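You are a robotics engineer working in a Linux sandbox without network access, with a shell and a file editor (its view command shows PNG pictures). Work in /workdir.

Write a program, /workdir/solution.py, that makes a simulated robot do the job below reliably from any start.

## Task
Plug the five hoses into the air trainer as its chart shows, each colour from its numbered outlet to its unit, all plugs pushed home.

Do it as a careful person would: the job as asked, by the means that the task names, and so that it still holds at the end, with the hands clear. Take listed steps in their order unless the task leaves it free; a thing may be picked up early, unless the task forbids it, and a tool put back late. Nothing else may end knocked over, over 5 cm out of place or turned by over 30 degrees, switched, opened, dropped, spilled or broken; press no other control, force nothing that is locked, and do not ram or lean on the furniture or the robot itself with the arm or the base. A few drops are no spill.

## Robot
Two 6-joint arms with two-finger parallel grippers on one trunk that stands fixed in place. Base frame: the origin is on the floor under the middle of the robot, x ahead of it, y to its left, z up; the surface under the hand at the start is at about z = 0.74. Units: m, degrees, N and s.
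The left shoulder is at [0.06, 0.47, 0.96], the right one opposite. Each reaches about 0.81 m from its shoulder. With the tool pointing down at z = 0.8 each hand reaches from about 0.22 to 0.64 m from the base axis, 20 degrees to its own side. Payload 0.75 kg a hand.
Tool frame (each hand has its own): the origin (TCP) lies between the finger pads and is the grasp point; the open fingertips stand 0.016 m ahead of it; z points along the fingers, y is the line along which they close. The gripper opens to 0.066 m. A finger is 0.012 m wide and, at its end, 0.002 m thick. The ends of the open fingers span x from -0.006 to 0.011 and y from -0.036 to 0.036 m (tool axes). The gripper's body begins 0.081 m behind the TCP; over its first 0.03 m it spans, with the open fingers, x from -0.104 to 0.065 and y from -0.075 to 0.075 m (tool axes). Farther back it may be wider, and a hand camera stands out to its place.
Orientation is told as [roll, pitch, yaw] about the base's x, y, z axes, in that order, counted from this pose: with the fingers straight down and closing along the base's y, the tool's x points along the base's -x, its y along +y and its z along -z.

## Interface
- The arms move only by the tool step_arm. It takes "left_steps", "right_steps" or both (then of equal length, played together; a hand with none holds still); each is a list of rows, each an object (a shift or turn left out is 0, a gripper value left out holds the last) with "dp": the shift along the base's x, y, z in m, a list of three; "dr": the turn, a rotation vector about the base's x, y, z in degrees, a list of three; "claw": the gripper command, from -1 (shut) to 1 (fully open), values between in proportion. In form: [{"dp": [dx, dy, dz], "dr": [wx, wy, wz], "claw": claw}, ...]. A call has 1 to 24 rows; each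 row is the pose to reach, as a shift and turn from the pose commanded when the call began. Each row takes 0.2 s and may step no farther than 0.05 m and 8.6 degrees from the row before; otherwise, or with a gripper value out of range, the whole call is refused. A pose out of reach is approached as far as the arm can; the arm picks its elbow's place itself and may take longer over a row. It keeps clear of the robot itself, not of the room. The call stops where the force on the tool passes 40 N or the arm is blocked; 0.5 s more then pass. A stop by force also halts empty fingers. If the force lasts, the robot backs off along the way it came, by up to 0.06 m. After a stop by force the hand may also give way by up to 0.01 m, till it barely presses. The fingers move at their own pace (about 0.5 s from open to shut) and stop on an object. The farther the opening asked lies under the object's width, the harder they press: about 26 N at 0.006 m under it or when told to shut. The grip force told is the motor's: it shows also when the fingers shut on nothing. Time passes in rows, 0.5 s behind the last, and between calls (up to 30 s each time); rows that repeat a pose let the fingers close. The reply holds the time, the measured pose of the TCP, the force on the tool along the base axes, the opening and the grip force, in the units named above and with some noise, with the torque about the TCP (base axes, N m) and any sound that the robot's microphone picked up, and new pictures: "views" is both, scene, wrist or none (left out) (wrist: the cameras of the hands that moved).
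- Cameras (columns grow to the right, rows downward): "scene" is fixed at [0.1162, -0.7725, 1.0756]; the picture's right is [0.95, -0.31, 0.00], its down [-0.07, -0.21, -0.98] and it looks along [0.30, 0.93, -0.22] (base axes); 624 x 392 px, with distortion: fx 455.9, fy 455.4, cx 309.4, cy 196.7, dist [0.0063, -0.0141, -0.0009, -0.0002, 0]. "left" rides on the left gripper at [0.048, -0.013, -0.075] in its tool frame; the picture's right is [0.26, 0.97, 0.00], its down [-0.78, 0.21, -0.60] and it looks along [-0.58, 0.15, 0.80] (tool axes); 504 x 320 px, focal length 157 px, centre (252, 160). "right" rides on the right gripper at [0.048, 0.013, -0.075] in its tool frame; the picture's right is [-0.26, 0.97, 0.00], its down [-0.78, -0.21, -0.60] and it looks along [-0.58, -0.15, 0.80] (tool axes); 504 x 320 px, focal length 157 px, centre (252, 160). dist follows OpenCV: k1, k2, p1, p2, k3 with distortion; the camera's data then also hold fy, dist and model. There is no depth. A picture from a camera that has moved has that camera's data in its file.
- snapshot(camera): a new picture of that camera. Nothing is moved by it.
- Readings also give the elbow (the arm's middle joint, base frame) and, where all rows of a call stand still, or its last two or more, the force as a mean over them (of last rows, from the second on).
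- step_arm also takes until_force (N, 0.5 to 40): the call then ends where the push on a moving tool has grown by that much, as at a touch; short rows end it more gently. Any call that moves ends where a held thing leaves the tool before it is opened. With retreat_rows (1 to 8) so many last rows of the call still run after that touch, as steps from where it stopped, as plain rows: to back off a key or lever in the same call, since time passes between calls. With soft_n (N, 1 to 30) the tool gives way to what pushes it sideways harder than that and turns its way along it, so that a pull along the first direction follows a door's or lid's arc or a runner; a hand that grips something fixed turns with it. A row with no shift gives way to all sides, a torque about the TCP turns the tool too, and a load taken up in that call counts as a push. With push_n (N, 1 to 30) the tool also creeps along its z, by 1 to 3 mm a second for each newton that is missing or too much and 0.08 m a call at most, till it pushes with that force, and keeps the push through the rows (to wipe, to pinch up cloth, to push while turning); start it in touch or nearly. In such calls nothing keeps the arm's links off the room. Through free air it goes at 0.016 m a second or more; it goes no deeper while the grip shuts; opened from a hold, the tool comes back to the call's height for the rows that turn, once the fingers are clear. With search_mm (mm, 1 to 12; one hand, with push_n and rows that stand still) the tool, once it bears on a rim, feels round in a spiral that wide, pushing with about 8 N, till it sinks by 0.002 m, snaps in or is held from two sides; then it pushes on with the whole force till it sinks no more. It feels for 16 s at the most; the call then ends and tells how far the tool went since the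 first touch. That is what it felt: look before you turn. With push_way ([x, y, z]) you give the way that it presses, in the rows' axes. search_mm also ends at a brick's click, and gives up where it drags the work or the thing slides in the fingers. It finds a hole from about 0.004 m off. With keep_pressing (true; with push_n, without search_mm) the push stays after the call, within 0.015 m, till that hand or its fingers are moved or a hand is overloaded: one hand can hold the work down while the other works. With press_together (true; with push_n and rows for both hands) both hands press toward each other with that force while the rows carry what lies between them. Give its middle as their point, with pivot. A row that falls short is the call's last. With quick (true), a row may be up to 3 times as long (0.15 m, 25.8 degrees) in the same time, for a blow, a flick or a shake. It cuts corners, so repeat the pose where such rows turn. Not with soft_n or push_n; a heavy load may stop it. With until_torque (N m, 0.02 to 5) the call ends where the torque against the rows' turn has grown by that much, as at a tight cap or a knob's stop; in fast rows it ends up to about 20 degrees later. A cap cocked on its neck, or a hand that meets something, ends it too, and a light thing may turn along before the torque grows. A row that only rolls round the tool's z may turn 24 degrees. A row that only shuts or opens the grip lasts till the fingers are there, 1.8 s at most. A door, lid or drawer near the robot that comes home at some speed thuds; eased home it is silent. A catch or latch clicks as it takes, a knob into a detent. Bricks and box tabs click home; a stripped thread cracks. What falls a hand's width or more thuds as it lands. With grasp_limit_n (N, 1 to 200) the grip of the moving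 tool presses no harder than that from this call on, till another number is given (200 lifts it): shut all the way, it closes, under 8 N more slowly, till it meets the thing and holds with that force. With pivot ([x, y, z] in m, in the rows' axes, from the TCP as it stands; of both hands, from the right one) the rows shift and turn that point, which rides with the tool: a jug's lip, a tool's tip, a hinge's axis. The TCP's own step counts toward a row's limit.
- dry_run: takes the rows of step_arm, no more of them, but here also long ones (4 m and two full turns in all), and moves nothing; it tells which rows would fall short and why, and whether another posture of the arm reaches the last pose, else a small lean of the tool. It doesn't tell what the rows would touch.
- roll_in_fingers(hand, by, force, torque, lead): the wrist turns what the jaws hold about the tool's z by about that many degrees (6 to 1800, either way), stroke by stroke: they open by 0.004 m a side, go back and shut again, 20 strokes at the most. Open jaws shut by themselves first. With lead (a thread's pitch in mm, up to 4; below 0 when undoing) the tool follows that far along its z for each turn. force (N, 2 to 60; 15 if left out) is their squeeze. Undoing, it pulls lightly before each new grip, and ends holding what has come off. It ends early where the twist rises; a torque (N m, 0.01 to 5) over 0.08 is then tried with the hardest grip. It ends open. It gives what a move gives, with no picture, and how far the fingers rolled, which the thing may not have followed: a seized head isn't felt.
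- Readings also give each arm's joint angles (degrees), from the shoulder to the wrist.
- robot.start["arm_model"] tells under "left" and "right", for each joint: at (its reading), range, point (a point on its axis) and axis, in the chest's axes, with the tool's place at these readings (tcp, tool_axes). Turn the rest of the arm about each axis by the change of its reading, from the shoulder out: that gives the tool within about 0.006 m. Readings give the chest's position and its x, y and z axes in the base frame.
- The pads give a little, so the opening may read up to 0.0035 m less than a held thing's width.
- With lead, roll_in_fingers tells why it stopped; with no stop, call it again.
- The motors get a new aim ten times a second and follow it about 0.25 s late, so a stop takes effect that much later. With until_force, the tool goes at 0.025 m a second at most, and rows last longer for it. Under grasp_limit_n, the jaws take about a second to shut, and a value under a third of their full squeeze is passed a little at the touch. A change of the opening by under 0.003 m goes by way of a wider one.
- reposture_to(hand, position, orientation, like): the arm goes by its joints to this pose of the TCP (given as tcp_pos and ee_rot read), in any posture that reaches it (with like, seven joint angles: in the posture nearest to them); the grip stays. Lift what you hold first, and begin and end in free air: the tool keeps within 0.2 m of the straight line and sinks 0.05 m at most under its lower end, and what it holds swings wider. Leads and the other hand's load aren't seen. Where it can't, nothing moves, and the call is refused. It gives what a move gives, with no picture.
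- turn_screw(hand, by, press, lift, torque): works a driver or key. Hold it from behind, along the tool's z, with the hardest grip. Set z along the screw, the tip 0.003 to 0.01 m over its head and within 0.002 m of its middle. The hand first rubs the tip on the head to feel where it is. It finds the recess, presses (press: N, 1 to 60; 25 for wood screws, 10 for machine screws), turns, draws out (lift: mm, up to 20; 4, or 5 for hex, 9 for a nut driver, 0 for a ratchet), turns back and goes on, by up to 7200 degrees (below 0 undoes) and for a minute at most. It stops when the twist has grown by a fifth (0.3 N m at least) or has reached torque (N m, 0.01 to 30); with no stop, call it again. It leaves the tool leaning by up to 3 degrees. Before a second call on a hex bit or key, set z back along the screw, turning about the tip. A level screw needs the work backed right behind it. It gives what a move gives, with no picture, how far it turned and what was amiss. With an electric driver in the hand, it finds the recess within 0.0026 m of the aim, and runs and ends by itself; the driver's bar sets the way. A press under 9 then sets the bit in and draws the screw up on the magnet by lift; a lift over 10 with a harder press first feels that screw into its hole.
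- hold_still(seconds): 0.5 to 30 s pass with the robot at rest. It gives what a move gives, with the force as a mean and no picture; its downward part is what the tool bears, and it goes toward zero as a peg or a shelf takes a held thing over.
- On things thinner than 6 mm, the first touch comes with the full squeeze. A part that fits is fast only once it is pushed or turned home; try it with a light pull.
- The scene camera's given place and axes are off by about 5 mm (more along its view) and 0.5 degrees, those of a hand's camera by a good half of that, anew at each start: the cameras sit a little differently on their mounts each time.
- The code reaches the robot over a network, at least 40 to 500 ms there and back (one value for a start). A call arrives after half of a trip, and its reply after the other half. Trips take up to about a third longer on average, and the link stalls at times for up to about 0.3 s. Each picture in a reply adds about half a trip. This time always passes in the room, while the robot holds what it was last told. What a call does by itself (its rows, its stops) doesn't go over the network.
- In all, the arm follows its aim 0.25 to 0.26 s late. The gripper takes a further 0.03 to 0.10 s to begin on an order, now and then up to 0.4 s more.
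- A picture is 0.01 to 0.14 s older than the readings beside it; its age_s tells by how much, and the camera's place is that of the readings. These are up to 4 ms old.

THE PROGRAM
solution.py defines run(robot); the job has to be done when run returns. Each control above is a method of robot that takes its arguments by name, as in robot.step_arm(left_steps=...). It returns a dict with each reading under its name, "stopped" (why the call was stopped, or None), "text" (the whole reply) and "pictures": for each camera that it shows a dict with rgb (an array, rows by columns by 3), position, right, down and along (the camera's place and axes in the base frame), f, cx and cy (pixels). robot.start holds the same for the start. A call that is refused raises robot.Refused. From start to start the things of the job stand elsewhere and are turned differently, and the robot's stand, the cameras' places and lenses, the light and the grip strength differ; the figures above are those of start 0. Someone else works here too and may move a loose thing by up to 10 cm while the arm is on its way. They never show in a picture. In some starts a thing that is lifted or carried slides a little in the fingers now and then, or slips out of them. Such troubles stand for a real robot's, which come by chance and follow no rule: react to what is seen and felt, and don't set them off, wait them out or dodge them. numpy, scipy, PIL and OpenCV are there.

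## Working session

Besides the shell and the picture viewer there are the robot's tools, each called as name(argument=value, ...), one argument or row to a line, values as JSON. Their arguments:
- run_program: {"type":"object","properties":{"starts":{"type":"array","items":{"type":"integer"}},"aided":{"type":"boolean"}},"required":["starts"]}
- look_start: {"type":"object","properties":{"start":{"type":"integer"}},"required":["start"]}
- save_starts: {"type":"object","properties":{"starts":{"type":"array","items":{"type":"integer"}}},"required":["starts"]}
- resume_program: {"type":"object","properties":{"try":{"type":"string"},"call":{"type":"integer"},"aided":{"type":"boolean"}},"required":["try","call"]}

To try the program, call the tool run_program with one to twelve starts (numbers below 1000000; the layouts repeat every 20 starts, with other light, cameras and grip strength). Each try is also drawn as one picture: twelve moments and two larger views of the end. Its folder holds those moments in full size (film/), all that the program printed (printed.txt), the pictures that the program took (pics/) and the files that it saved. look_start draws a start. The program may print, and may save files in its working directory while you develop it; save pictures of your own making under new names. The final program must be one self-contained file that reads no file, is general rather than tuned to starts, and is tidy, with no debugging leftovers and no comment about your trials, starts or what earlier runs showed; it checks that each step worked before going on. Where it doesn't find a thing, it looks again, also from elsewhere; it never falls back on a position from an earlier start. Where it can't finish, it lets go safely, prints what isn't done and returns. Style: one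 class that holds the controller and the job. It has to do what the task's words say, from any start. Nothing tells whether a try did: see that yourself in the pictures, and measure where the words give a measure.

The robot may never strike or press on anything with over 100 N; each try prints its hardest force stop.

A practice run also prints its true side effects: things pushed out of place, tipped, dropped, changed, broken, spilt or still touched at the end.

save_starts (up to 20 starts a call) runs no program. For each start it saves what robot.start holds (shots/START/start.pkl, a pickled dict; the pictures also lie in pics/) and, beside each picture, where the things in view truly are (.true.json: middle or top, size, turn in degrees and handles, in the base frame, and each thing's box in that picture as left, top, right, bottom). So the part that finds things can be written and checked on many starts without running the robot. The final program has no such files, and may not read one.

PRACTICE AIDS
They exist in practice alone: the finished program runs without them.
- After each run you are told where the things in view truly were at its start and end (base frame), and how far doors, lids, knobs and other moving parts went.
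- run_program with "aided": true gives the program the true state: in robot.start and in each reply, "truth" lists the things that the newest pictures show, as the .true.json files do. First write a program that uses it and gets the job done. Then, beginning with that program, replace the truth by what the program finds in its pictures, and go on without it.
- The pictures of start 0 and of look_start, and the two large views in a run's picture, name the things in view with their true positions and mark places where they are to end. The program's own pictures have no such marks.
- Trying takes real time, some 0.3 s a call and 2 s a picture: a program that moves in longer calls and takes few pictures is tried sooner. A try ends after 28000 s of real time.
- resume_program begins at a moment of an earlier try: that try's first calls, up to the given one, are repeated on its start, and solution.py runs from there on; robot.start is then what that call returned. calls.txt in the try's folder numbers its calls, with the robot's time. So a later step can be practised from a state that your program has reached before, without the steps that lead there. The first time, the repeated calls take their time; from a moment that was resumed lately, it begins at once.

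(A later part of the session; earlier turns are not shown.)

```bash
cd /workdir && cat src/00_head.py src/10_geom.py src/20_loc.py
```

```text
"""Plug five hoses into the air trainer as its chart shows.

All planning is done in the trainer's frame: the origin lies on the table under
the middle outlet, x points into the sockets, y to the left and z up (metres).
Each hand camera locates itself against the trainer's printed features, which
corrects the arm's own, rather rough, pose readings.
"""
from contextlib import suppress
from itertools import combinations, permutations, product
from types import SimpleNamespace as Record

import cv2
import numpy as np
from scipy import ndimage
from scipy.optimize import linear_sum_assignment
from scipy.spatial.transform import Rotation


class HosePlugger:
    """The controller and the job."""

    HANDS = ("left", "right")

    # The trainer. Sockets are listed from left to right.
    SOCKET_Y = np.array([302.9, 227.9, 152.95, 72, 36, 0, -36, -72, -152, -232]) / 1000
    SOCKET_Z = 0.048
    OUTLETS = (3, 4, 5, 6, 7)
    UNITS = (0, 1, 2, 8, 9)
    CHART_X = 0.1163
    CHART_ROWS_Z = 0.2822 - 0.03518 * np.arange(5)

    # A plug as cylinders (from, to, radius) along its x: hose end, ferrule, body and pin.
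    PLUG = np.array([[-25, -22, 3.2], [-22, -12, 4.6], [-12, 12, 7.5], [12, 26, 2.7]]) / 1000
    TIP = np.array([0.026, 0.0, 0.0])
    PIN_LENGTH = 0.014
    REST_Z = 0.0075
    TAIL = np.array([-0.022, 0.0, 0.0])
    HOSE_LENGTH = 0.345
    HOSE_STEP = 0.0075

    # The space over the table as a grid of cells, and the x and y at which the table ends.
    CORNER = np.array([-0.3, -0.36, 0.0015])
    CELL = 0.003
    CELLS = (100, 266, 30)
    TABLE_EDGE = -0.3

    # Middle and half range of log(red / green), log(blue / green) and log(brightness),
    # all counted from the table's colour in the same picture.
    MATERIALS = {
        "red": ((1.0, 0.0, -0.6), (0.55, 0.25, 1.6)),
        "green": ((-0.6, -0.42, -0.6), (0.36, 0.3, 1.6)),
        "blue": ((-0.28, 0.66, -0.5), (0.25, 0.38, 1.6)),
        "yellow": ((0.3, -1.08, -0.2), (0.15, 0.48, 1.5)),
        "black": ((0.14, 0.06, -1.1), (0.1, 0.17, 0.95)),
        "brass": ((0.27, -0.33, 0.0), (0.17, 0.3, 1.3)),
        "steel": ((0.14, 0.03, 0.1), (0.09, 0.17, 0.75)),
        "table": ((0.0, 0.0, -0.2), (0.07, 0.09, 1.5)),
    }
    COLOURS = ("red", "green", "blue", "yellow", "black")
    SEEN = 0.25

    # One finger as three convex parts (mm, tool axes, y counted from its pad).
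    FINGER = (
        [[7.9, 0.8, 18.5], [-1.35, 0.1, 15.8], [-27.5, 7.45, -56.1], [18.75, 24.8, -35.7]],
        [[24.85, 16.5, -43.5], [26.4, 26.2, -44.5], [27.9, 26.2, -49.7], [26.0, 27.1, -54.7],
         [21.5, 27.1, -58.9], [20.0, 20.0, -37.85], [-29.2, 8.2, -57.5]],
        [[19.1, 27.2, -59.0], [18.8, 27.5, -82.2], [-18.5, 7.8, -59.3], [-19.4, 8.1, -96.1]],
    )
    # The gripper's body as boxes (lower and upper corner, tool axes).
    PALM = np.array([[[-30, -75, -111], [30, 75, -81]], [[-104, -30, -140], [-30, 30, -81]],
                     [[30, -40, -110], [70, 40, -62]]]) / 1000
    FULL_OPENING = 0.066
    TOOL_DOWN = np.diag([-1.0, 1.0, -1.0])
    JOINTS = [0, 1, 3, 4, 5, 6]
    STIFFNESS = np.array([70.0, 250.0, 300.0, 85.0, 130.0, 15.0])

    # Where the pads pinch a plug (tool axes), and the TCP's height while it carries one.
    PINCH = np.array([0.003, 0.0, 0.0118])
    CARRY_Z = 0.088
    APPROACH = 0.065
    DETOUR = 4.0
    FIRM = 0.01305
    BUMP = 25
    ROUNDS = 36

    def __init__(self, robot):
        self.robot = robot
        self.random = np.random.default_rng(0)
        self.edges = self.trainer_edges()
        self.base = self.frame(np.eye(3), [-0.52, 0.0, -0.74])
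        self.arms = [self.make_arm(hand) for hand in self.HANDS]
        self.chart = None
        self.views = []
        self.plugs = []
        self.hoses = {}
        self.plugged = {}
        self.unchecked = {}
        self.home = {}
        self.misses = []
        self.working = self.arms[0]
        self.troubles = (RuntimeError, robot.Refused, np.linalg.LinAlgError)
        self.socket_strains = {}
    # ---------------------------------------------------------------- geometry

    @staticmethod
    def frame(rotation, position):
        """A 4 x 4 pose."""
        pose = np.eye(4)
        pose[:3, :3], pose[:3, 3] = rotation, position
        return pose

    @classmethod
    def nudged(cls, pose, twist):
        """The pose shifted by twist[:3] and turned about its origin by twist[3:]."""
        turn = Rotation.from_rotvec(twist[3:]).as_matrix() if len(twist) > 3 else np.eye(3)
        return cls.frame(turn @ pose[:3, :3], pose[:3, 3] + twist[:3])

    @staticmethod
    def twist(start, end):
        """The shift and turn that take one pose to another."""
        turn = Rotation.from_matrix(end[:3, :3] @ start[:3, :3].T).as_rotvec()
        return np.r_[end[:3, 3] - start[:3, 3], turn]

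    @staticmethod
    def carry(pose, points):
        """Points given in a pose's frame, in the frame that the pose is given in."""
        return np.asarray(points) @ pose[:3, :3].T + pose[:3, 3]

    @staticmethod
    def unit(vectors):
        return vectors / (np.linalg.norm(vectors, axis=-1, keepdims=True) + 1e-12)

    @staticmethod
    def project(view, points, camera=None):
        """Pixels of points; those behind the camera land far outside the picture."""
        camera = view.camera if camera is None else camera
        local = (points - camera[..., None, :3, 3]) @ camera[..., :3, :3]
        return local[..., :2] / np.maximum(local[..., 2:], 1e-4) * view.focal + view.centre

    @staticmethod
    def sample(image, pixels):
        """Bilinear values of a float image; zero outside it."""
        flat = np.clip(pixels, -9, 9999).reshape(-1, 2).astype(np.float32)
        count = len(flat)
        grid = np.pad(flat, ((0, 1024 - count % 1024), (0, 0))).reshape(-1, 1024, 2)
        values = cv2.remap(image, grid, None, cv2.INTER_LINEAR)
        return values.reshape(-1, *image.shape[2:])[:count].reshape(pixels.shape[:-1] + image.shape[2:])

    @classmethod
    def hull_distance(cls, pixels, corners):
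        """Signed distance of pixels from the convex hull of corners, negative inside."""
        hull = corners[cv2.convexHull(corners.astype(np.float32), returnPoints=False)[:, 0]]
        normals = cls.unit(np.roll(hull, -1, 0) - hull)[:, ::-1] * [1, -1]
        return (pixels @ normals.T - (hull * normals).sum(1)).max(-1)

    @staticmethod
    def slopes(function, values, step):
        """A function's value and its derivatives (last axis) by finite differences."""
        here = function(values)
        steps = np.eye(len(values)) * step
        return here, np.stack([(function(values + s) - here) / s.sum() for s in steps], -1)

    def best_guess(self, score, mean, covariance, count, rounds=7):
        """Maximise a score by sampling ever more closely round the best samples."""
        zero = np.zeros(len(mean))
        guesses = mean + self.random.multivariate_normal(zero, covariance, count)
        for _ in range(rounds):
            best = guesses[np.argsort(-score(guesses))[:max(20, count // 60)]]
            spread = self.random.multivariate_normal(zero, 0.3 * np.cov(best.T), count // 2)
            guesses = np.vstack([best, best[self.random.integers(len(best), size=count // 2)] + spread])
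        return guesses[0]

    # -------------------------------------------------------------- kinematics

    def make_arm(self, hand):
        """Everything that is known about one arm."""
        start = self.robot.start
        model = start["arm_model"][hand]
        chest = self.frame(np.array(start["chest axes"]).T, start["chest position"])
        tool_axes = Rotation.from_matrix(np.array(model["tool_axes"]).T).as_matrix()
        arm = Record(
            name=hand,
            home_joints=np.radians(model["at"])[self.JOINTS],
            home=chest @ self.frame(tool_axes, model["tcp"]),
            limits=np.radians(model["range"])[self.JOINTS],
            points=self.carry(chest, np.array(model["point"])[self.JOINTS]),
            axes=self.unit(np.array(model["axis"])[self.JOINTS] @ chest[:3, :3].T),
            lead=np.zeros(6), fixes=[], weights=None, gram=None)
        self.note_readings(arm, start)
        picture = start["pictures"][hand]
        axes = Rotation.from_matrix(np.array([picture[k] for k in ("right", "down", "along")]).T)
        arm.mount = np.linalg.inv(arm.reading) @ self.frame(axes.as_matrix(), picture["position"])
        arm.side = np.sign(arm.points[0, 1])
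        return arm

    def note_readings(self, arm, reply):
        turn = Rotation.from_euler("xyz", reply[arm.name + "_ee_rot"], degrees=True).as_matrix()
        arm.reading = self.frame(turn @ self.TOOL_DOWN, reply[arm.name + "_tcp_pos"])
        told = np.radians(reply[arm.name + "_joint angles"])[self.JOINTS]
        arm.joints = self.inverse(arm, arm.reading, told)[0]
        arm.opening = reply[arm.name + "_width"]
        arm.force = np.array(reply.get(arm.name + "_mean force", reply[arm.name + "_ft_force"]))

    def forward(self, arm, joints):
        """The tool's pose as the motors would read it, and the Jacobian (base frame)."""
        turn, shift, axes, points = np.eye(3), np.zeros(3), [], []
        steps = Rotation.from_rotvec(arm.axes * (joints - arm.home_joints)[:, None]).as_matrix()
        for axis, point, step in zip(arm.axes, arm.points, steps):
            axes.append(turn @ axis)
            points.append(turn @ point + shift)
            turn, shift = turn @ step, shift + turn @ (point - step @ point)
        pose = self.frame(turn, shift) @ arm.home
        return pose, np.hstack([np.cross(axes, pose[:3, 3] - np.array(points)), axes]).T

    def inverse(self, arm, pose, joints):
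        """Joint angles near the given ones for a pose, and whether they reach it."""
        for _ in range(30):
            here, jacobian = self.forward(arm, joints)
            miss = self.twist(here, pose)
            if np.abs(miss).max() < 2e-5:
                break
            step = np.linalg.solve(jacobian.T @ jacobian + 1e-5 * np.eye(6), jacobian.T @ miss)
            joints = joints + step * min(1, 0.4 / np.abs(step).max())
        return joints, np.abs(miss).max() < 3e-4

    # ----------------------------------------------------------------- cameras

    def finger_outlines(self, view, mount):
        """The corners of the fingers' parts in a picture."""
        return [self.project(view, (np.array(part) / 1000 + [0, view.opening / 2, 0]) * [1, side, 1], mount)
                for side in (-1, 1) for part in self.FINGER]

    def finger_mask(self, view, mount):
        mask = np.zeros(view.image.shape[:2], np.uint8)
        for corners in self.finger_outlines(view, mount):
            cv2.fillConvexPoly(mask, cv2.convexHull((corners * 16).astype(np.int32)), 1, shift=4)
        return mask

    def find_edges(self, view, pixels, normals, tints, reach):
        """Offset along each normal at which its tint drops most, and the contrast there."""
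        offsets = np.arange(-reach - 1.5, reach + 1.6, 0.5)
        colours = self.sample(view.image, pixels[:, None] + normals[:, None] * offsets[:, None])
        profile = (colours * tints[:, None]).sum(-1) / (colours.mean((1, 2))[:, None] + 10)
        drop = -ndimage.gaussian_filter1d(profile, 1.2, axis=1, order=1, mode="nearest")[:, 2:-2]
        offsets = offsets[3:-3]
        left, middle, right = drop[:, :-2], drop[:, 1:-1], drop[:, 2:]
        peaks = np.where((middle >= left) & (middle > right), middle, 0)
        best = np.arange(len(pixels)), np.argmax(peaks * np.exp(-0.5 * (offsets / reach) ** 2), 1)
        bend = np.maximum(2 * middle[best] - left[best] - right[best], 1e-9)
        return offsets[best[1]] + 0.25 * np.clip((right[best] - left[best]) / bend, -1, 1), 4 * peaks[best]

    def calibrate_mount(self, arm, views):
        """Find the camera's true place on the hand from the fingers' outlines."""
        spread = np.r_[np.full(3, 0.002), np.full(3, 0.003)]
        outlines = []
        for view in views:
            dark = cv2.GaussianBlur(view.image.max(2), (0, 0), 0.8)
            expected = self.finger_mask(view, arm.mount) > 0
            level = (np.median(dark[expected]) + np.median(dark[~expected])) / 2
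            solid = ndimage.binary_fill_holes(ndimage.binary_opening(dark < level))
            near = ndimage.distance_transform_edt(~expected) < 25
            rim = solid & ~ndimage.binary_erosion(solid) & near
            rows, columns = (index[::3] + 6 for index in np.nonzero(rim[6:-6, 6:-6]))
            slope = np.stack(np.gradient(ndimage.gaussian_filter(solid * 1.0, 1.5))[::-1], -1)
            pixels, normals = np.c_[columns, rows], -self.unit(slope[rows, columns])
            offset, _ = self.find_edges(view, pixels, normals, np.full((len(rows), 3), -1.0), 2.0)
            outlines.append(pixels + normals * offset[:, None])

        def misfit(change):
            mount = self.nudged(arm.mount, change)
            return np.concatenate([
                np.min([self.hull_distance(pixels, part) for part in self.finger_outlines(view, mount)], 0)
                for view, pixels in zip(views, outlines)])

        change = np.zeros(6)
        for scale in np.geomspace(10, 0.3, 16):
            miss, slope = self.slopes(misfit, change, 1e-6)
            weighted = slope.T / (scale ** 2 + miss ** 2) / (1 + (miss / (4 * scale)) ** 2) / 9
            change -= np.linalg.solve(weighted @ slope + np.diag(spread ** -2),
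                                      weighted @ miss + change / spread ** 2)
        if np.sum(np.abs(miss) < 0.6) < 130 * len(views):
            return False
        arm.mount = self.nudged(arm.mount, change)
        return True

    # ------------------------------------------------- locating at the trainer

    def trainer_edges(self):
        """Points on the trainer's printed edges, with outward normals and the tint that drops there."""
        bright, yellow, grey = np.full(3, 1 / 3), np.array([0.7, 0.7, -1.4]), np.array([0.6, -1.5, 0.0])
        rows = []

        def line(x, start, end, tint, depth, spacing):
            start, end = np.array(start), np.array(end)
            count = max(1, round(np.linalg.norm(end - start) / spacing))
            along = self.unit(end - start)
            for share in (np.arange(count) + 0.8) / (count + 0.6):
                rows.append([x, *(start + share * (end - start)), 0, along[1], -along[0], *tint, depth])

        def box(x, y0, y1, z0, z1, *look):
            corners = [(y0, z0), (y1, z0), (y1, z1), (y0, z1)]
            for start, end in zip(corners, corners[1:] + corners[:1]):
                line(x, start, end, *look)

        for index, y in enumerate(self.SOCKET_Y):
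            for radius, count, tint in ((0.00933, 20, yellow), (0.00303, 10, -bright)):
                for angle in np.arange(count) * 2 * np.pi / count:
                    out = np.array([0, np.cos(angle), np.sin(angle)])
                    rows.append([*([0, y, self.SOCKET_Z] + radius * out), *out, *tint, 0.003])
            if index in self.OUTLETS:
                box(0, y - 0.01124, y + 0.01124, 0.0657, 0.0881, bright, 0.002, 0.0045)
            else:
                line(0, (y - 0.0295, 0.0693), (y + 0.0295, 0.0693), 2 * bright, 0.002, 0.0045)
                line(0, (y + 0.0295, 0.0866), (y - 0.0295, 0.0866), 2 * bright, 0.002, 0.0045)
        for z in self.CHART_ROWS_Z:
            box(self.CHART_X, -0.02, 0.1025, z - 0.00465, z + 0.00465, [-0.2, -0.2, -0.6], 0.0045, 0.008)
        box(self.CHART_X, -0.1722, 0.2381, 0.12585, 0.3462, bright, 0.004, 0.01)
        line(0.0008, (-0.276, 0), (0.345, 0), grey, 0.004, 0.008)
        rows = np.array(rows)
        return Record(points=rows[:, :3], normals=rows[:, 3:6], tints=rows[:, 6:9], depths=rows[:, 9:])

    def visible_edges(self, view, camera):
        """Which of the trainer's edge points are neither behind the fingers nor the valves."""
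        points, eye = self.edges.points, camera[:3, 3]
        over_valves = eye[2] + (points[:, 2] - eye[2]) * (0.02 - eye[0]) / (points[:, 0] - eye[0]) > 0.115
        return (self.sample(view.clear, self.project(view, points, camera)) > 0.99) & (
            over_valves | (points[:, 0] < 0.01))

    def search_trainer(self, view, tool, covariance):
        """A rough correction of the tool's pose that lays the trainer over the picture."""
        edges = self.edges
        points, tints = edges.points[::3], edges.tints[::3]
        across = (edges.normals * edges.depths)[::3]
        precision = np.linalg.inv(covariance)

        def score(changes):
            poses = np.tile(tool, (len(changes), 1, 1))
            poses[:, :3, :3] = Rotation.from_rotvec(changes[:, 3:]).as_matrix() @ tool[:3, :3]
            poses[:, :3, 3] += changes[:, :3]
            inner, outer = (self.project(view, points + s * across, poses @ view.arm.mount) for s in (-1, 1))
            inside, outside = self.sample(view.image, inner), self.sample(view.image, outer)
            contrast = ((inside - outside) * tints).sum(-1) / ((inside + outside).mean(-1) / 2 + 10)
            seen = self.sample(view.clear, inner) * self.sample(view.clear, outer)
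            surprise = ((changes @ precision) * changes).sum(1)
            return (np.clip(contrast / 0.4, -0.5, 1) * seen).sum(1) - 0.3 * surprise

        return self.best_guess(score, np.zeros(6), 2 * covariance, 9000 if covariance[1, 1] > 1e-4 else 1500, 10)

    def fit_trainer(self, view, tool, covariance, change):
        """Refine a correction of the tool's pose on the trainer's edges."""
        edges, precision = self.edges, np.linalg.inv(covariance)
        for reach in (4.0, 3.0, 2.5, 2.0, 1.5, 1.5):
            camera = self.nudged(tool, change) @ view.arm.mount
            use = np.flatnonzero(self.visible_edges(view, camera))
            if len(use) < 20:
                return None
            points = edges.points[use]
            pixels, slope = self.slopes(
                lambda c: self.project(view, points, self.nudged(tool, c) @ view.arm.mount), change, 1e-6)
            along, out = (self.project(view, points + 1e-4 * way, camera) - pixels
                          for way in (np.cross(edges.normals[use], [1, 0, 0]), edges.normals[use]))
            normals = self.unit(along)[:, ::-1] * [1, -1]
            size = (normals * out).sum(1) * edges.depths[use, 0] / 1e-4
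            normals *= np.sign(size)[:, None]
            offset, contrast = self.find_edges(view, pixels, normals, edges.tints[use], reach)
            trust = np.clip((contrast - 0.05) / 0.15, 0, 1) * np.clip(np.abs(size) / 2, 0, 1) ** 2
            slope = (slope * normals[:, :, None]).sum(1)
            wanted = offset + slope @ change
            for scale in (reach, reach / 2, reach / 3):
                miss = wanted - slope @ change
                weighted = slope.T * trust / (1 + (miss / scale) ** 2) ** 2 / 0.6 ** 2
                change = np.linalg.solve(weighted @ slope + precision, weighted @ wanted)
        matched = (np.abs(wanted - slope @ change) < 0.7) & (contrast > 0.1)
        return Record(change=change, information=weighted @ slope, pull=weighted @ wanted,
                      matched=int(matched.sum()), share=matched.mean())
```

```bash
cd /workdir && cat src/25_gp.py src/30_move.py src/35_start.py src/40_see.py
```

```text
    # ---------------------------------------------- correcting the pose readings

    def posture(self, arm, joints):
        """What the error of a pose reading depends on: joint offsets, sag and the arm's stand."""
        pose, jacobian = self.forward(arm, joints)
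        pose = self.base @ pose
        jacobian = np.kron(np.eye(2), self.base[:3, :3]) @ jacobian
        stand = np.eye(6)
        stand[:3, 3:] = np.cross(np.eye(3), pose[:3, 3]).T
        basis = np.hstack([jacobian * [0.008, 0.003, 0.005, 0.03, 0.025, 0.045],
                           jacobian[:, 1:3] * jacobian[2, 1:3] * 0.005,
                           stand * [0.007, 0.007, 0.005, 0.003, 0.003, 0.02],
                           np.vstack([np.zeros((3, 3)), pose[:3, :3]]) * 0.002])
        return Record(joints=joints, pose=pose, basis=basis)

    @staticmethod
    def error_covariance(these, those):
        """How the reading errors of two lists of postures go together."""
        apart = ((np.array([p.joints for p in these])[:, None] - [p.joints for p in those]) ** 2).sum(-1)
        alike = np.exp(-apart / 2) + 0.3 * np.exp(-apart / 0.05)
        return (np.vstack([p.basis for p in these]) @ np.vstack([p.basis for p in those]).T
                + np.kron(alike, np.diag([0.0004 ** 2] * 3 + [0.0016 ** 2] * 3)))

    def learn_error(self, arm, posture, error, information):
        """Add a measured reading error to the arm's Gaussian-process model."""
        posture.error = error
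        posture.noise = np.linalg.inv(information + np.eye(6)) + np.diag([1e-4 ** 2] * 3 + [7e-4 ** 2] * 3)
        arm.fixes = arm.fixes[:6] + arm.fixes[6:][-30:] + [posture]
        gram = self.error_covariance(arm.fixes, arm.fixes)
        for index, fix in enumerate(arm.fixes):
            gram[6 * index:6 * index + 6, 6 * index:6 * index + 6] += fix.noise
        arm.gram = gram
        arm.weights = np.linalg.solve(gram, np.concatenate([fix.error for fix in arm.fixes]))

    def expected_error(self, arm, posture):
        return self.error_covariance([posture], arm.fixes) @ arm.weights if arm.fixes else np.zeros(6)

    def tool(self, arm, joints=None):
        """The tool's true pose in the trainer's frame."""
        posture = self.posture(arm, arm.joints if joints is None else joints)
        return self.nudged(posture.pose, self.expected_error(arm, posture))

    def joints_for(self, arm, pose, joints, rounds=3):
        """Joint angles near the given ones that truly put the tool at a pose; None if out of reach."""
        for _ in range(rounds):
            aim = self.forward(arm, joints)[0] @ np.linalg.inv(self.tool(arm, joints)) @ pose
            joints, reached = self.inverse(arm, aim, joints)
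        return joints if reached else None

    def posture_for(self, arm, pose):
        """Joint angles for a pose with the elbow up and the wrist bent down; None if there are none."""
        joints, reached = self.inverse(arm, np.linalg.inv(self.base) @ pose, arm.home_joints)
        if not reached:
            return None
        if joints[4] < 0:
            joints = joints * [1, 1, 1, 1, -1, 1] + [0, 0, 0, np.pi, 0, np.pi]
        joints = self.joints_for(arm, pose, (joints + np.pi) % (2 * np.pi) - np.pi, 2)
        if joints is None or joints[4] < 0.12 or joints[2] < 0.35:
            return None
        return joints if np.all((joints > arm.limits[:, 0] + 0.1) & (joints < arm.limits[:, 1] - 0.04)) else None

    def locate(self, view):
        """Give a view its true camera pose, and learn from it."""
        arm = view.arm
        posture = self.posture(arm, view.joints)
        covariance = self.error_covariance([posture], [posture])
        if arm.fixes:
            shared = self.error_covariance([posture], arm.fixes)
            covariance = covariance - shared @ np.linalg.solve(arm.gram, shared.T)
        covariance = covariance + covariance.T + np.diag([3e-4 ** 2] * 3 + [1.5e-3 ** 2] * 3)
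        tool = self.tool(arm, view.joints)
        unsure = np.trace(covariance[:3, :3]) > 0.002 ** 2 or np.trace(covariance[3:, 3:]) > 0.012 ** 2
        fit = self.fit_trainer(view, tool, covariance,
                               self.search_trainer(view, tool, covariance) if unsure else np.zeros(6))
        view.located = fit is not None and fit.matched >= (100 if unsure else 30) and fit.share > 0.45
        if view.located:
            change = np.linalg.solve(fit.information + 0.01 * np.linalg.inv(covariance), fit.pull)
            self.learn_error(arm, posture, self.twist(posture.pose, self.nudged(tool, change)), fit.information)
        view.tool = self.tool(arm, view.joints)
        view.camera = view.tool @ arm.mount
        return view

    def photograph(self, arm):
        picture = self.robot.snapshot(camera=arm.name)["pictures"][arm.name]
        view = Record(arm=arm, image=picture["rgb"].astype(np.float32), focal=picture["f"],
                      centre=np.array([picture["cx"], picture["cy"]]) - 0.5,
                      joints=arm.joints, opening=arm.opening)
        free = 1 - self.finger_mask(view, arm.mount)
        view.unhidden, view.clear = (
            cv2.erode(free, np.ones((size, size)), borderValue=0).astype(np.float32) for size in (3, 7))
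        return view

    def look(self, arm):
        view = self.locate(self.photograph(arm))
        self.classify(view)
        return view
    # ------------------------------------------------------------------ moving

    def send(self, arm, commands, opening=None, **options):
        """Run one call whose rows are these commanded joint angles."""
        start = self.forward(arm, arm.joints + arm.lead)[0]
        rows = []
        for joints in commands:
            change = self.twist(start, self.forward(arm, joints)[0])
            rows.append({"dp": change[:3].tolist(), "dr": np.degrees(change[3:]).tolist()})
            if opening is not None:
                rows[-1]["claw"] = float(np.clip(2 * opening / self.FULL_OPENING - 1, -1, 1))
        reply = self.robot.step_arm(**{arm.name + "_steps": rows}, **options)
        self.note_readings(arm, reply)
        arm.lead = np.zeros(6) if reply["stopped"] else commands[-1] - arm.joints
        if "heard: pop" in reply["text"]:
            self.unchecked.update(self.plugged)
        return reply

    def stiction(self, arm, joints):
        """How far each joint's command must lead before the joint gives way."""
        reach = np.linalg.norm(self.forward(arm, joints)[0][:2, 3] - arm.points[0, :2])
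        return np.radians([0.16, 0.08 + 1.42 * reach, 0.34, 0.11, 0.09, 0.11])

    def follow(self, arm, path, opening=None, **options):
        """Go through free air along joint angles, leading each joint by its stiction."""
        commands, before, lead = [], arm.joints, arm.lead
        for joints in path:
            step = joints - before
            lead = np.where(np.abs(step) > 4e-4, np.sign(step) * self.stiction(arm, joints), lead)
            commands.append(joints + lead)
            before = joints
        commands.append(commands[-1])
        for first in range(0, len(commands), 24):
            reply = self.send(arm, commands[first:first + 24], opening, **options)
            if reply["stopped"]:
                return reply
        band = self.stiction(arm, arm.joints)
        slid = (arm.joints - (before - step)) * np.sign(step) > np.radians([0.06, 0.06, 0.12, 0.2, 0.15, 0.2])
        arm.lead = np.where(slid, lead, np.clip(arm.lead, -0.9 * band, 0.9 * band))
        return reply

    def trim(self, arm, goal, point, slack, tries=6):
        """Creep until a point that rides with the tool is within slack (x, y, z) of its goal."""
        for _ in range(tries):
            tool = self.tool(arm)
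            miss = np.r_[self.carry(goal, point) - self.carry(tool, point), self.twist(tool, goal)[3:]]
            if np.linalg.norm(miss[:3] / slack) < 1:
                return True
            jacobian = self.jacobian_at(arm, arm.joints, tool[:3, :3] @ point)
            if np.linalg.norm(miss[:3]) < 0.003:
                jacobian[:, 1] = 0
            weights = 1 / np.r_[slack, np.full(3, 0.06)]
            step = np.linalg.lstsq(np.vstack([jacobian * weights[:, None], np.eye(6) / 0.05]),
                                   np.r_[miss * weights, np.zeros(6)], rcond=None)[0]
            self.follow(arm, [arm.joints + 0.85 * step])
        return False

    def jacobian_at(self, arm, joints, offset):
        """The Jacobian, in the trainer's axes, of a point at this offset from the TCP."""
        jacobian = np.kron(np.eye(2), self.base[:3, :3]) @ self.forward(arm, joints)[1]
        jacobian[:3] += np.cross(jacobian[3:].T, offset).T
        return jacobian

    def bear(self, arm, goal, force, **options):
        """In contact: make for a pose so that the fingertips would push there with this force."""
        joints = self.joints_for(arm, goal, arm.joints)
        if joints is None:
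            raise RuntimeError(f"the {arm.name} hand can't reach its goal")
        torques = self.jacobian_at(arm, joints, 0.013 * goal[:3, 2])[:3].T @ force
        start = arm.joints + arm.lead
        end = (joints + torques / self.STIFFNESS
               + self.stiction(arm, joints) * np.clip((joints - arm.joints) / 0.001, -1, 1))
        count = 2 + int(np.abs(end - start).max() / 0.02)
        return self.send(arm, list(np.linspace(start, end, count + 1)[1:]) + [end] * 2, **options)

    def move(self, arm, goal, opening=None, pace=0.03, **options):
        """Take the tool along a straight line to a pose."""
        start, first = self.tool(arm), arm.joints
        last = self.posture_for(arm, goal)
        if last is None:
            raise RuntimeError(f"the {arm.name} hand can't reach its goal")
        count = 1 + int(max(np.linalg.norm(goal[:3, 3] - start[:3, 3]) / pace, np.linalg.norm(last - first) / 0.09,
                            np.linalg.norm(self.twist(start, goal)[3:]) / 0.08))
        path = []
        for share in np.arange(1, count) / count:
            share -= 0.04 * np.sin(2 * np.pi * share)
            blend = first + share * (last - first)
            pose = self.frame(self.tool(arm, blend)[:3, :3], start[:3, 3] + share * (goal - start)[:3, 3])
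            joints = self.joints_for(arm, pose, blend, 1)
            path.append(blend if joints is None else joints)
        stopped = self.follow(arm, path + [last], opening, **options)["stopped"]
        if stopped:
            raise RuntimeError(f"the {arm.name} hand was stopped: {stopped}")

    def set_opening(self, arm, opening, **options):
        return self.send(arm, [arm.joints + arm.lead] * 2, opening, **options)

    @classmethod
    def attitude(cls, tilt, heading=0.0, lean=0.0):
        """Tool axes with the fingers tilted forward, leaning sideways and headed (degrees)."""
        return Rotation.from_euler("yxz", [-tilt, lean, heading], degrees=True).as_matrix() @ cls.TOOL_DOWN


    # ------------------------------------------------------------ getting ready

    def station(self, arm, x, y, z, tilt, heading=0.0, nearest=0.05):
        """A pose in the trainer's frame, kept on the arm's own side of the robot."""
        y = self.base[1, 3] + arm.side * max(arm.side * (y - self.base[1, 3]), nearest)
        return self.frame(self.attitude(tilt, heading), [x, y, z])

    def park(self, arm):
        """Take a hand out of the other one's way."""
        pose = self.station(arm, -0.15, 0.04 + 0.28 * arm.side, 0.23, -2, -20 * arm.side, 0.29)
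        self.move(arm, pose, self.FULL_OPENING, 0.035)

    def within_reach(self, arm, pose):
        """The pose itself or, if the arm can't take it, the first on the way to an easy one."""
        easy = self.station(arm, -0.15, np.clip(pose[1, 3], -0.25, 0.3), 0.16, 10, nearest=0.15)
        poses = (self.nudged(pose, share * self.twist(pose, easy)) for share in np.arange(0, 1, 0.05))
        return next((near for near in poses if self.strain(arm, near) < 6), easy)

    def look_at(self, arm, target, offset, tilt):
        """A view from about this offset, turned so that the target shows between the open fingers."""
        target = np.add(target, [0, -0.18 * arm.side * np.linalg.norm(offset), 0])
        place = self.station(arm, *(target + offset), tilt, nearest=0.02)[:3, 3]
        heading = np.degrees(np.arctan2(target[1] - place[1], max(target[0] - place[0], 0.05)))
        pose = self.frame(self.attitude(tilt, np.clip(heading, -40, 40)), place)
        self.move(arm, self.within_reach(arm, pose), self.FULL_OPENING)
        return self.look(arm)

    def check_camera(self, arm):
        """Hold the fingers up against the room and calibrate the hand's camera on them."""
        for heading, height in ((15, 1.15), (30, 1.2), (0, 1.22)):
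            place = self.carry(self.base, [0.4, 0.4 * arm.side, height])
            self.move(arm, self.frame(self.attitude(55, heading * arm.side), place), 0.02, pace=0.035)
            views = [self.photograph(arm)]
            self.set_opening(arm, self.FULL_OPENING)
            if self.calibrate_mount(arm, views + [self.photograph(arm)]):
                return
        raise RuntimeError(f"the {arm.name} camera doesn't show its fingers")

    def find_trainer(self, arm):
        """Look ahead for the trainer and tie the robot's base to it."""
        spread = np.diag([0.03, 0.07, 0.006, 0.04, 0.04, 0.04]) ** 2
        for aside, shift in ((0.05, 0.0), (0.1, 0.1), (0.2, -0.1), (0.0, 0.2), (0.3, -0.2)):
            self.move(arm, self.frame(self.attitude(30), self.carry(self.base, [0.36, aside * arm.side, 0.97])))
            view = self.photograph(arm)
            tool = self.nudged(self.tool(arm), np.array([0, shift, 0]))
            fit = self.fit_trainer(view, tool, spread, self.search_trainer(view, tool, spread))
            if fit and fit.matched > 250 and fit.share > 0.6:
                wrist = [0, 0, -0.2]
                self.base[:3, 3] += (self.carry(self.nudged(tool, fit.change), wrist)
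                                     - self.carry(self.tool(arm), wrist))
                self.locate(view)
                return
        raise RuntimeError("the trainer wasn't found")

    def study_trainer(self, arm, shift):
        """Views of the chart and of the units' labels on this arm's side."""
        views = [self.look_at(arm, [self.CHART_X, y, 0.21], np.add(offset, shift), tilt) for y, offset, tilt in (
            (0.03, [-0.22, 0, 0.09], 30), (-0.097, [-0.22, 0, 0.07], 30), (0.07 * arm.side - 0.03, [-0.19, 0, 0], 35))]
        views += [self.look_at(arm, [0, y, 0.078], np.add([-0.05, 0, 0.022], shift), 20)
                  for y in sorted(self.SOCKET_Y[list(self.UNITS)], key=abs) if y * arm.side > 0]
        self.park(arm)
        return [view for view in views if view.located]

    def flatten(self, views, x, y, z, width, height):
        """An upright picture, a pixel to the millimetre, of a patch that faces the robot."""
        rows, columns = np.mgrid[height / 2:-height / 2:-0.001, width / 2:-width / 2:-0.001]
        points = np.dstack([np.full_like(rows, x), y + columns, z + rows])

        def worth(view):
            pixels = self.project(view, points)
            size = cv2.contourArea(pixels[[0, 0, -1, -1], [0, -1, -1, 0]].astype(np.float32))
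            return size * self.sample(view.clear, pixels).mean() ** 100

        view = max((view for view in views if view.camera[2, 3] > 0.2 or x < self.CHART_X), key=worth)
        return self.sample(view.image, self.project(view, points))

    def word_shape(self, patch):
        """The ink of a word, cropped and scaled so that two prints of it look alike."""
        grey = patch.mean(2)
        ink = np.clip(1 - grey / (ndimage.grey_closing(grey, size=(3, 15)) + 1), 0, 1)
        rows, columns = (np.flatnonzero(sums >= 0.35 * np.percentile(sums, 90)) for sums in (ink.sum(1), ink.sum(0)))
        word = cv2.resize(ink[rows[0]:rows[-1] + 1, columns[0]:columns[-1] + 1], (48, 12),
                          interpolation=cv2.INTER_AREA)
        word = cv2.GaussianBlur(word, (0, 0), 0.8)
        return self.unit((word - word.mean(1, keepdims=True)).ravel())

    def read_chart(self, views):
        """Each colour's two sockets from left to right; None if the chart isn't read for sure."""
        labels = [self.word_shape(self.flatten(views, 0, self.SOCKET_Y[unit], 0.078, 0.058, 0.014))
                  for unit in self.UNITS]
        words, bars = [], []
        for z in self.CHART_ROWS_Z:
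            words.append(self.word_shape(self.flatten(views, self.CHART_X, -0.097, z + 0.0045, 0.142, 0.033)))
            bar = self.flatten(views, self.CHART_X, 0.04, z, 0.04, 0.03) + 3
            red, green, blue = np.log(np.median(bar[14:17], (0, 1)) / np.percentile(bar, 90, (0, 1)))
            bars.append(np.array([red - green, blue - green]) + self.MATERIALS["steel"][0][:2])
        hoses = np.array([self.MATERIALS[colour][0][:2] for colour in self.COLOURS])
        colours = np.linalg.norm(np.array(bars)[:, None] - hoses, axis=2).argmin(1)
        alike = np.array(words) @ np.array(labels).T
        units = linear_sum_assignment(alike, maximize=True)[1]
        self.log("chart", colours, np.array(bars).ravel(), units, alike.max(1), np.sort(alike, 1)[:, -2])
        if len(set(colours)) < 5 or np.sum((units == alike.argmax(1)) & (alike.max(1) > 0.45)) < 4:
            return None
        return {self.COLOURS[colour]: sorted((outlet, self.UNITS[unit]))
                for colour, outlet, unit in zip(colours, self.OUTLETS, units)}

    def get_ready(self):
        """Calibrate both cameras, find the trainer and read its chart."""
        for arm in self.arms:
            self.check_camera(arm)
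        self.find_trainer(self.arms[0])
        for shift in ([0, 0, 0], [-0.025, 0.01, 0.01], [0.01, -0.01, 0.02]):
            views = [view for arm in self.arms for view in self.study_trainer(arm, shift)]
            self.chart = len(views) > 7 and self.read_chart(views)
            if self.chart:
                return
        raise RuntimeError("the chart couldn't be read")

    # ------------------------------------------------------------ finding plugs

    def classify(self, view):
        """Give a view, for each material, how much each pixel looks like it."""
        pixels = self.project(view, np.mgrid[-0.28:-0.02:0.01, -0.28:0.42:0.01, 0:1].reshape(3, -1).T)
        seen = self.sample(view.clear, pixels) > 0.99
        table = np.median(self.sample(view.image, pixels[seen]), 0) if seen.any() else view.image.mean((0, 1))
        logs = np.log((cv2.GaussianBlur(view.image, (0, 0), 0.6) + 3) / (table + 3))
        tones = np.dstack([logs[..., 0] - logs[..., 1], logs[..., 2] - logs[..., 1], logs.mean(2)])
        view.shows = {name: (view.unhidden / (1 + (((tones - middle) / span) ** 2).sum(2) ** 3)).astype(np.float32)
                      for name, (middle, span) in self.MATERIALS.items()}
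        grey = np.where(view.unhidden > 0, np.clip(200 + 60 * tones[..., 2], 0, 255), 200).astype(np.float32)
        view.shows["black"] *= np.clip((cv2.medianBlur(grey.astype(np.uint8), 45) - grey - 3) / 12, 0, 1)
        view.shows["hose"] = np.max([view.shows[colour] for colour in self.COLOURS], 0)

    def likeness(self, view, colour, centres, axes):
        """How much a view looks like a plug of this colour at each centre and axis (0 to 1)."""
        sights = self.unit(view.camera[:3, 3] - centres)
        across = self.unit(np.cross(sights, axes))
        slant = (sights * axes).sum(1)
        slant = np.clip(slant / np.sqrt(1.01 - slant ** 2), -1.2, 1.2)[:, None, None]

        def share(image, spots, shift=0.0):
            along, aside = np.array(spots).T[..., None] / 1000
            points = centres[:, None] + (along + shift) * axes[:, None] + aside * across[:, None]
            return self.sample(image, self.project(view, points)).mean(1)

        own, brass, steel = (view.shows[name] for name in (colour, "brass", "steel"))
        rear, front = -0.003 * np.maximum(slant, 0), -0.003 * np.minimum(slant, 0)
        body = share(own, [(x, y) for x in (-9, -3, 3, 9) for y in (-5, 0, 5)])
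        ferrule = share(np.maximum(brass, 0.5 * steel), [(x, y) for x in (-16, -19) for y in (-2, 0, 2)], rear)
        pin = share(steel, [(17, 0), (20, 0), (22, 0)], front)
        around = (share(own, [(x, y) for x in (-7, 0, 7) for y in (-11, 11)])
                  + share(own, [(17, y) for y in (-6, 0, 6)], 2 * front)
                  + share(own, [(-17, y) for y in (-6, 0, 6)], rear)) / 3
        return body * (0.3 + 0.45 * ferrule + 0.25 * pin) * (1 - 0.7 * around)

    @staticmethod
    def direction(heading, rise):
        return np.stack([np.cos(heading) * np.cos(rise), np.sin(heading) * np.cos(rise), np.sin(rise)], -1)

    @classmethod
    def plug_pose(cls, centre, axis):
        """A plug's pose with its y level."""
        side = cls.unit(np.cross([0, 0, 1], axis))
        return cls.frame(np.c_[axis, side, np.cross(axis, side)], centre)
```

```bash
cd /workdir && cat src/42_trace.py src/45_plugfit.py
```

```text
    def carve(self, views, colours):
        """For each colour, how well all views agree that it fills each cell of the space over the table."""
        cells = (np.indices(self.CELLS).transpose(1, 2, 3, 0) * self.CELL + self.CORNER).astype(np.float32)
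        weights = np.full(self.CELLS, 0.1, np.float32)
        sums = {colour: weights * np.float32(np.log(0.3)) for colour in colours}
        for view in views:
            camera = view.camera.astype(np.float32)
            pixels = self.project(view, cells, camera).astype(np.float32)
            weight = self.sample(view.clear, pixels) * 0.1 / ((cells - camera[:3, 3]) ** 2).sum(-1)
            weights = weights + weight
            for colour in colours:
                # Another hose may hide this one, and a thin yellow one blurs into the tone of brass.
                shown = np.max([view.shows[colour], 0.35 * view.shows["hose"],
                                0.5 * view.shows["brass"] * (colour == "yellow")], 0)
                sums[colour] += weight * self.sample(np.log(0.04 + shown), pixels)
        return {colour: np.exp(total / weights) for colour, total in sums.items()}

    def agreement(self, views, colour, known, values):
        """How much the views look like one more plug at each row of x, y, z, heading and rise (0 to 1)."""
        centres, axes = values[:, :3], self.direction(values[:, 3], values[:, 4])
        total, weights, doubt = 0.0, 0.04, 0.0
        for view in views:
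            eye = view.camera[:3, 3]
            pixels = self.project(view, centres + np.array([-0.018, -0.006, 0, 0.006, 0.018])[:, None, None] * axes)
            seen = self.sample(view.unhidden, pixels)
            weight = seen.min(0) * 0.01 / ((centres - eye) ** 2).sum(1) ** 2
            for pose in known:
                weight *= np.linalg.norm(np.cross(pose[:3, 3] - eye, self.unit(centres - eye)), axis=1) > 0.01
            total, weights = total + weight * self.likeness(view, colour, centres, axes), weights + weight
            doubt = doubt + (seen - self.sample(view.shows["hose"], pixels))[1:4].mean(0) ** 2
        sunk = self.REST_Z + 0.01 * np.abs(axes[:, 2]) - centres[:, 2]
        in_trainer = centres[:, 0] + 0.024 * np.abs(axes[:, 0])
        return (total / weights / (1 + doubt) - np.interp(sunk, [-0.1, -0.008, 0, 0.01], [0.2, 0.09, 0, 0.3])
                - 50 * np.maximum(in_trainer, 0))

    def spot_plug(self, views, colour, space, known):
        """The likeliest plug of one colour besides the known ones: its pose and score."""
        thick = ndimage.uniform_filter(space, (5, 5, 3), mode="constant")
        peaks = np.argwhere(thick == ndimage.maximum_filter(thick, (1, 1, 7)))
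        centres = peaks * self.CELL + self.CORNER
        worth = thick[tuple(peaks.T)] - 2 * centres[:, 2]
        for pose in known:
            worth[np.linalg.norm(centres - pose[:3, 3], axis=1) < 0.015] = 0
        turns = np.mgrid[0:2 * np.pi:np.pi / 12, -0.5:0.6:0.5].reshape(2, -1).T
        guesses = np.c_[np.repeat(centres[np.argsort(-worth)[:300]], len(turns), 0), np.tile(turns, (300, 1))]

        def score(values):
            return self.agreement(views, colour, known, values)

        scores, found = score(guesses), []
        for _ in range(3):
            first = guesses[scores.argmax()]
            found.append(self.best_guess(score, first, np.diag([0.002, 0.002, 0.004, 0.12, 0.2]) ** 2, 500, 6))
            scores[np.linalg.norm(guesses[:, :3] - first[:3], axis=1) < 0.01] = -1
        scores = score(np.array(found))
        best = found[scores.argmax()]
        return self.plug_pose(best[:3], self.direction(*best[3:])), scores.max()

    def grow(self, space, paths, scores, goal, left):
        """Lengthen the candidate paths of a hose by one step, keeping the best that can still reach a goal."""
        bends = np.mgrid[-0.6:0.61:0.15, -0.5:0.51:0.25].reshape(2, -1).T
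        ways = self.unit(paths[:, -1] - paths[:, -2])
        sides = self.unit(np.cross([0, 0, 1], ways))
        ways = self.unit(ways[:, None] + bends @ np.stack([sides, np.cross(ways, sides)], 1))
        points = paths[:, -1:] + self.HOSE_STEP * ways
        x, y, z = points.transpose(2, 0, 1)
        found = ndimage.map_coordinates(space, ((points - self.CORNER) / self.CELL).T, order=1, cval=0.25).T
        astray = np.max([(0.002 - z) * (np.minimum(x, y) > self.TABLE_EDGE), z - 0.075, x + 0.01, y - 0.43,
                         0.3 * (np.linalg.norm(points - goal, axis=2) - left)], 0, initial=0)
        scores = scores[:, None] + found - bends ** 2 @ [0.7, 1.2] - 0.8 * np.abs(z) - 200 * astray
        order, points = np.argsort(-scores, None), points.reshape(-1, 3)
        cells = np.floor(points[order] / [0.004, 0.004, 0.008]) @ [1, 1e3, 1e6]
        keep = order[np.sort(np.unique(cells, return_index=True)[1])[:500]]
        paths = np.concatenate([paths[keep // len(bends)], points[keep, None]], 1)
        apart = np.linalg.norm((paths[:, :-3] - paths[:, -1:]) * [1, 1, 0.4], axis=2).min(1, initial=1)
        return paths, scores.ravel()[keep] - found.ravel()[keep] * np.interp(apart, [0.005, 0.009], [0.8, 0])

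    def trace_hose(self, space, start, end=None):
        """Follow a hose from one plug, to the other if that is known: rows of x, y, z and support, and a score."""
        space = ndimage.gaussian_filter(space, 0.6)
        space[-8:] = 0
        stub = self.TAIL - np.outer([-1, 0, 1, 2], [self.HOSE_STEP, 0, 0])
        ending = self.carry(start if end is None else end, stub[:0:-1])
        paths, scores, finished = self.carry(start, stub[None, :2]), np.zeros(1), []
        longest = self.HOSE_LENGTH + (0 if end is None else 0.04)
        for length in np.arange(self.HOSE_STEP, longest, self.HOSE_STEP):
            left = np.inf if end is None else max(longest - length - 0.025, 0.02)
            paths, scores = self.grow(space, paths, scores, ending[0], left)
            miss = 0 if end is None else np.maximum(np.linalg.norm(paths[:, -3:] - ending, axis=2) - 0.004, 0).sum(1)
            means = (scores - 100 * miss) * self.HOSE_STEP / length
            finished.append((means.max(), paths[means.argmax(), 1:]))
        score, path = max(finished[-1 if end is None else -11:], key=lambda item: item[0])
        return np.c_[path, ndimage.map_coordinates(space, ((path - self.CORNER) / self.CELL).T, order=1)], score

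    def study(self, views, colours=COLOURS):
        """Work out from views where the loose plugs lie and how the hoses run."""
        self.views, self.plugs = views, [plug for plug in self.plugs if plug.colour not in colours]
        for colour, space in self.carve(views, colours).items():
            self.hoses.pop(colour, None)
            ends = [Record(pose=self.socket_pose(socket), score=None)
                    for socket in self.chart[colour] if socket in self.plugged]
            while len(ends) < 2:
                pose, score = self.spot_plug(views, colour, space, [end.pose for end in ends])
                ends.append(Record(pose=pose, score=score))
            first, second = ends
            if first.score is not None and first.score < self.SEEN:
                continue
            hose, fit = self.trace_hose(space, first.pose, second.pose)
            if second.score is not None and second.score < 0.55:
                free, free_fit = self.trace_hose(space, first.pose)
                self.log("  doubt", colour, self.show(second.pose), "%.2f fit %.2f free %.2f" % (second.score, fit, free_fit), free[-1])
                if second.score - 2 * max(free_fit - fit, 0) < self.SEEN:
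                    axis = self.unit((free[-1] - free[-4])[:3] * [1, 1, 0])
                    hose, second.score = free, 0.0
                    second.pose = self.plug_pose(free[-1, :3] - self.TAIL[0] * axis, axis)
            self.hoses[colour] = hose
            self.plugs += [Record(colour=colour, pose=end.pose, score=end.score, hose=points, fit=fit, twin=twin.pose)
                           for end, twin, points in ((first, second, hose), (second, first, hose[::-1]))
                           if end.score is not None]
    # ------------------------------------------------------- a plug's exact pose

    def plug_outlines(self, view, camera, pose):
        """The rim points of each of a plug's cylinders in a picture."""
        angles = np.linspace(0, 2 * np.pi, 20, endpoint=False)
        return [self.project(view, self.carry(pose, np.vstack(
            [np.c_[np.full(20, x), radius * np.cos(angles), radius * np.sin(angles)] for x in ends])), camera)
            for *ends, radius in self.PLUG]

    def plug_layers(self, view, camera, pose, pixels):
        """The share of each pixel that shows each cylinder and, last, the background."""
        outlines = self.plug_outlines(view, camera, pose)
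        eye = (camera[:3, 3] - pose[:3, 3]) @ pose[:3, 0]
        layers = np.ones((len(outlines) + 1, *pixels.shape[:-1]))
        for part in np.argsort(np.maximum(self.PLUG[:, 0] - eye, eye - self.PLUG[:, 1])):
            layers[part] = layers[-1] * (0.5 - 0.5 * np.tanh(self.hull_distance(pixels, outlines[part]) / 0.8))
            layers[-1] -= layers[part]
        return layers

    def plug_evidence(self, view, camera, pose):
        """Normal equations that draw a plug's outlines onto the colour edges near them."""
        corners = np.vstack(self.plug_outlines(view, camera, pose))
        left, top = np.maximum(corners.min(0) - 6, 0).astype(int)
        right, bottom = np.minimum(corners.max(0) + 7, view.image.shape[1::-1]).astype(int)
        if right < left + 8 or bottom < top + 8 or (right - left) * (bottom - top) > 30000:
            return np.zeros((6, 6)), np.zeros(6)
        pixels = np.stack(np.meshgrid(np.arange(left, right), np.arange(top, bottom)), -1).astype(float)
        image = view.image[top:bottom, left:right]
        image = (image - 0.5 * image.mean(2, keepdims=True)) / (image.mean() + 10)
        layers, slope = self.slopes(lambda change: self.plug_layers(
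            view, camera, pose @ self.nudged(np.eye(4), change), pixels), np.zeros(6), 1e-5)
        cores = [layer[..., None] ** 4 + 1e-12 for layer in layers]
        colours = np.array([cv2.GaussianBlur(image * core, (0, 0), 1.3)
                            / cv2.GaussianBlur(core, (0, 0), 1.3)[..., None] for core in cores])
        miss = image - (colours * layers[..., None]).sum(0)
        slope = np.einsum("lyxc,lyxp->yxcp", colours, slope)
        trust = view.unhidden[top:bottom, left:right] * (layers[0] < 0.03) / (1 + (miss ** 2).sum(2) / 0.25 ** 2)
        weighted = (slope * trust[..., None, None]).reshape(-1, 6).T / 0.25 ** 2
        return weighted @ slope.reshape(-1, 6), weighted @ miss.ravel()

    def fit_plug(self, sights, expected, spread, rounds=10):
        """A plug's pose from (view, camera) pairs; the spread round the expected pose is in its own axes."""
        pose, precision = expected, np.diag(np.array(spread) ** -2.0)
        for _ in range(rounds):
            evidence = [self.plug_evidence(view, camera, pose) for view, camera in sights]
            information = sum(item[0] for item in evidence) + precision
            pull = sum(item[1] for item in evidence) + precision @ self.twist(np.eye(4), np.linalg.inv(pose) @ expected)
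            change = np.linalg.solve(information, pull)
            pose = pose @ self.nudged(np.eye(4), 1.6 * change)
            if np.abs(change * [1, 1, 1, 0, 0.02, 0.02]).max() < 2e-5:
                break
        return pose
```

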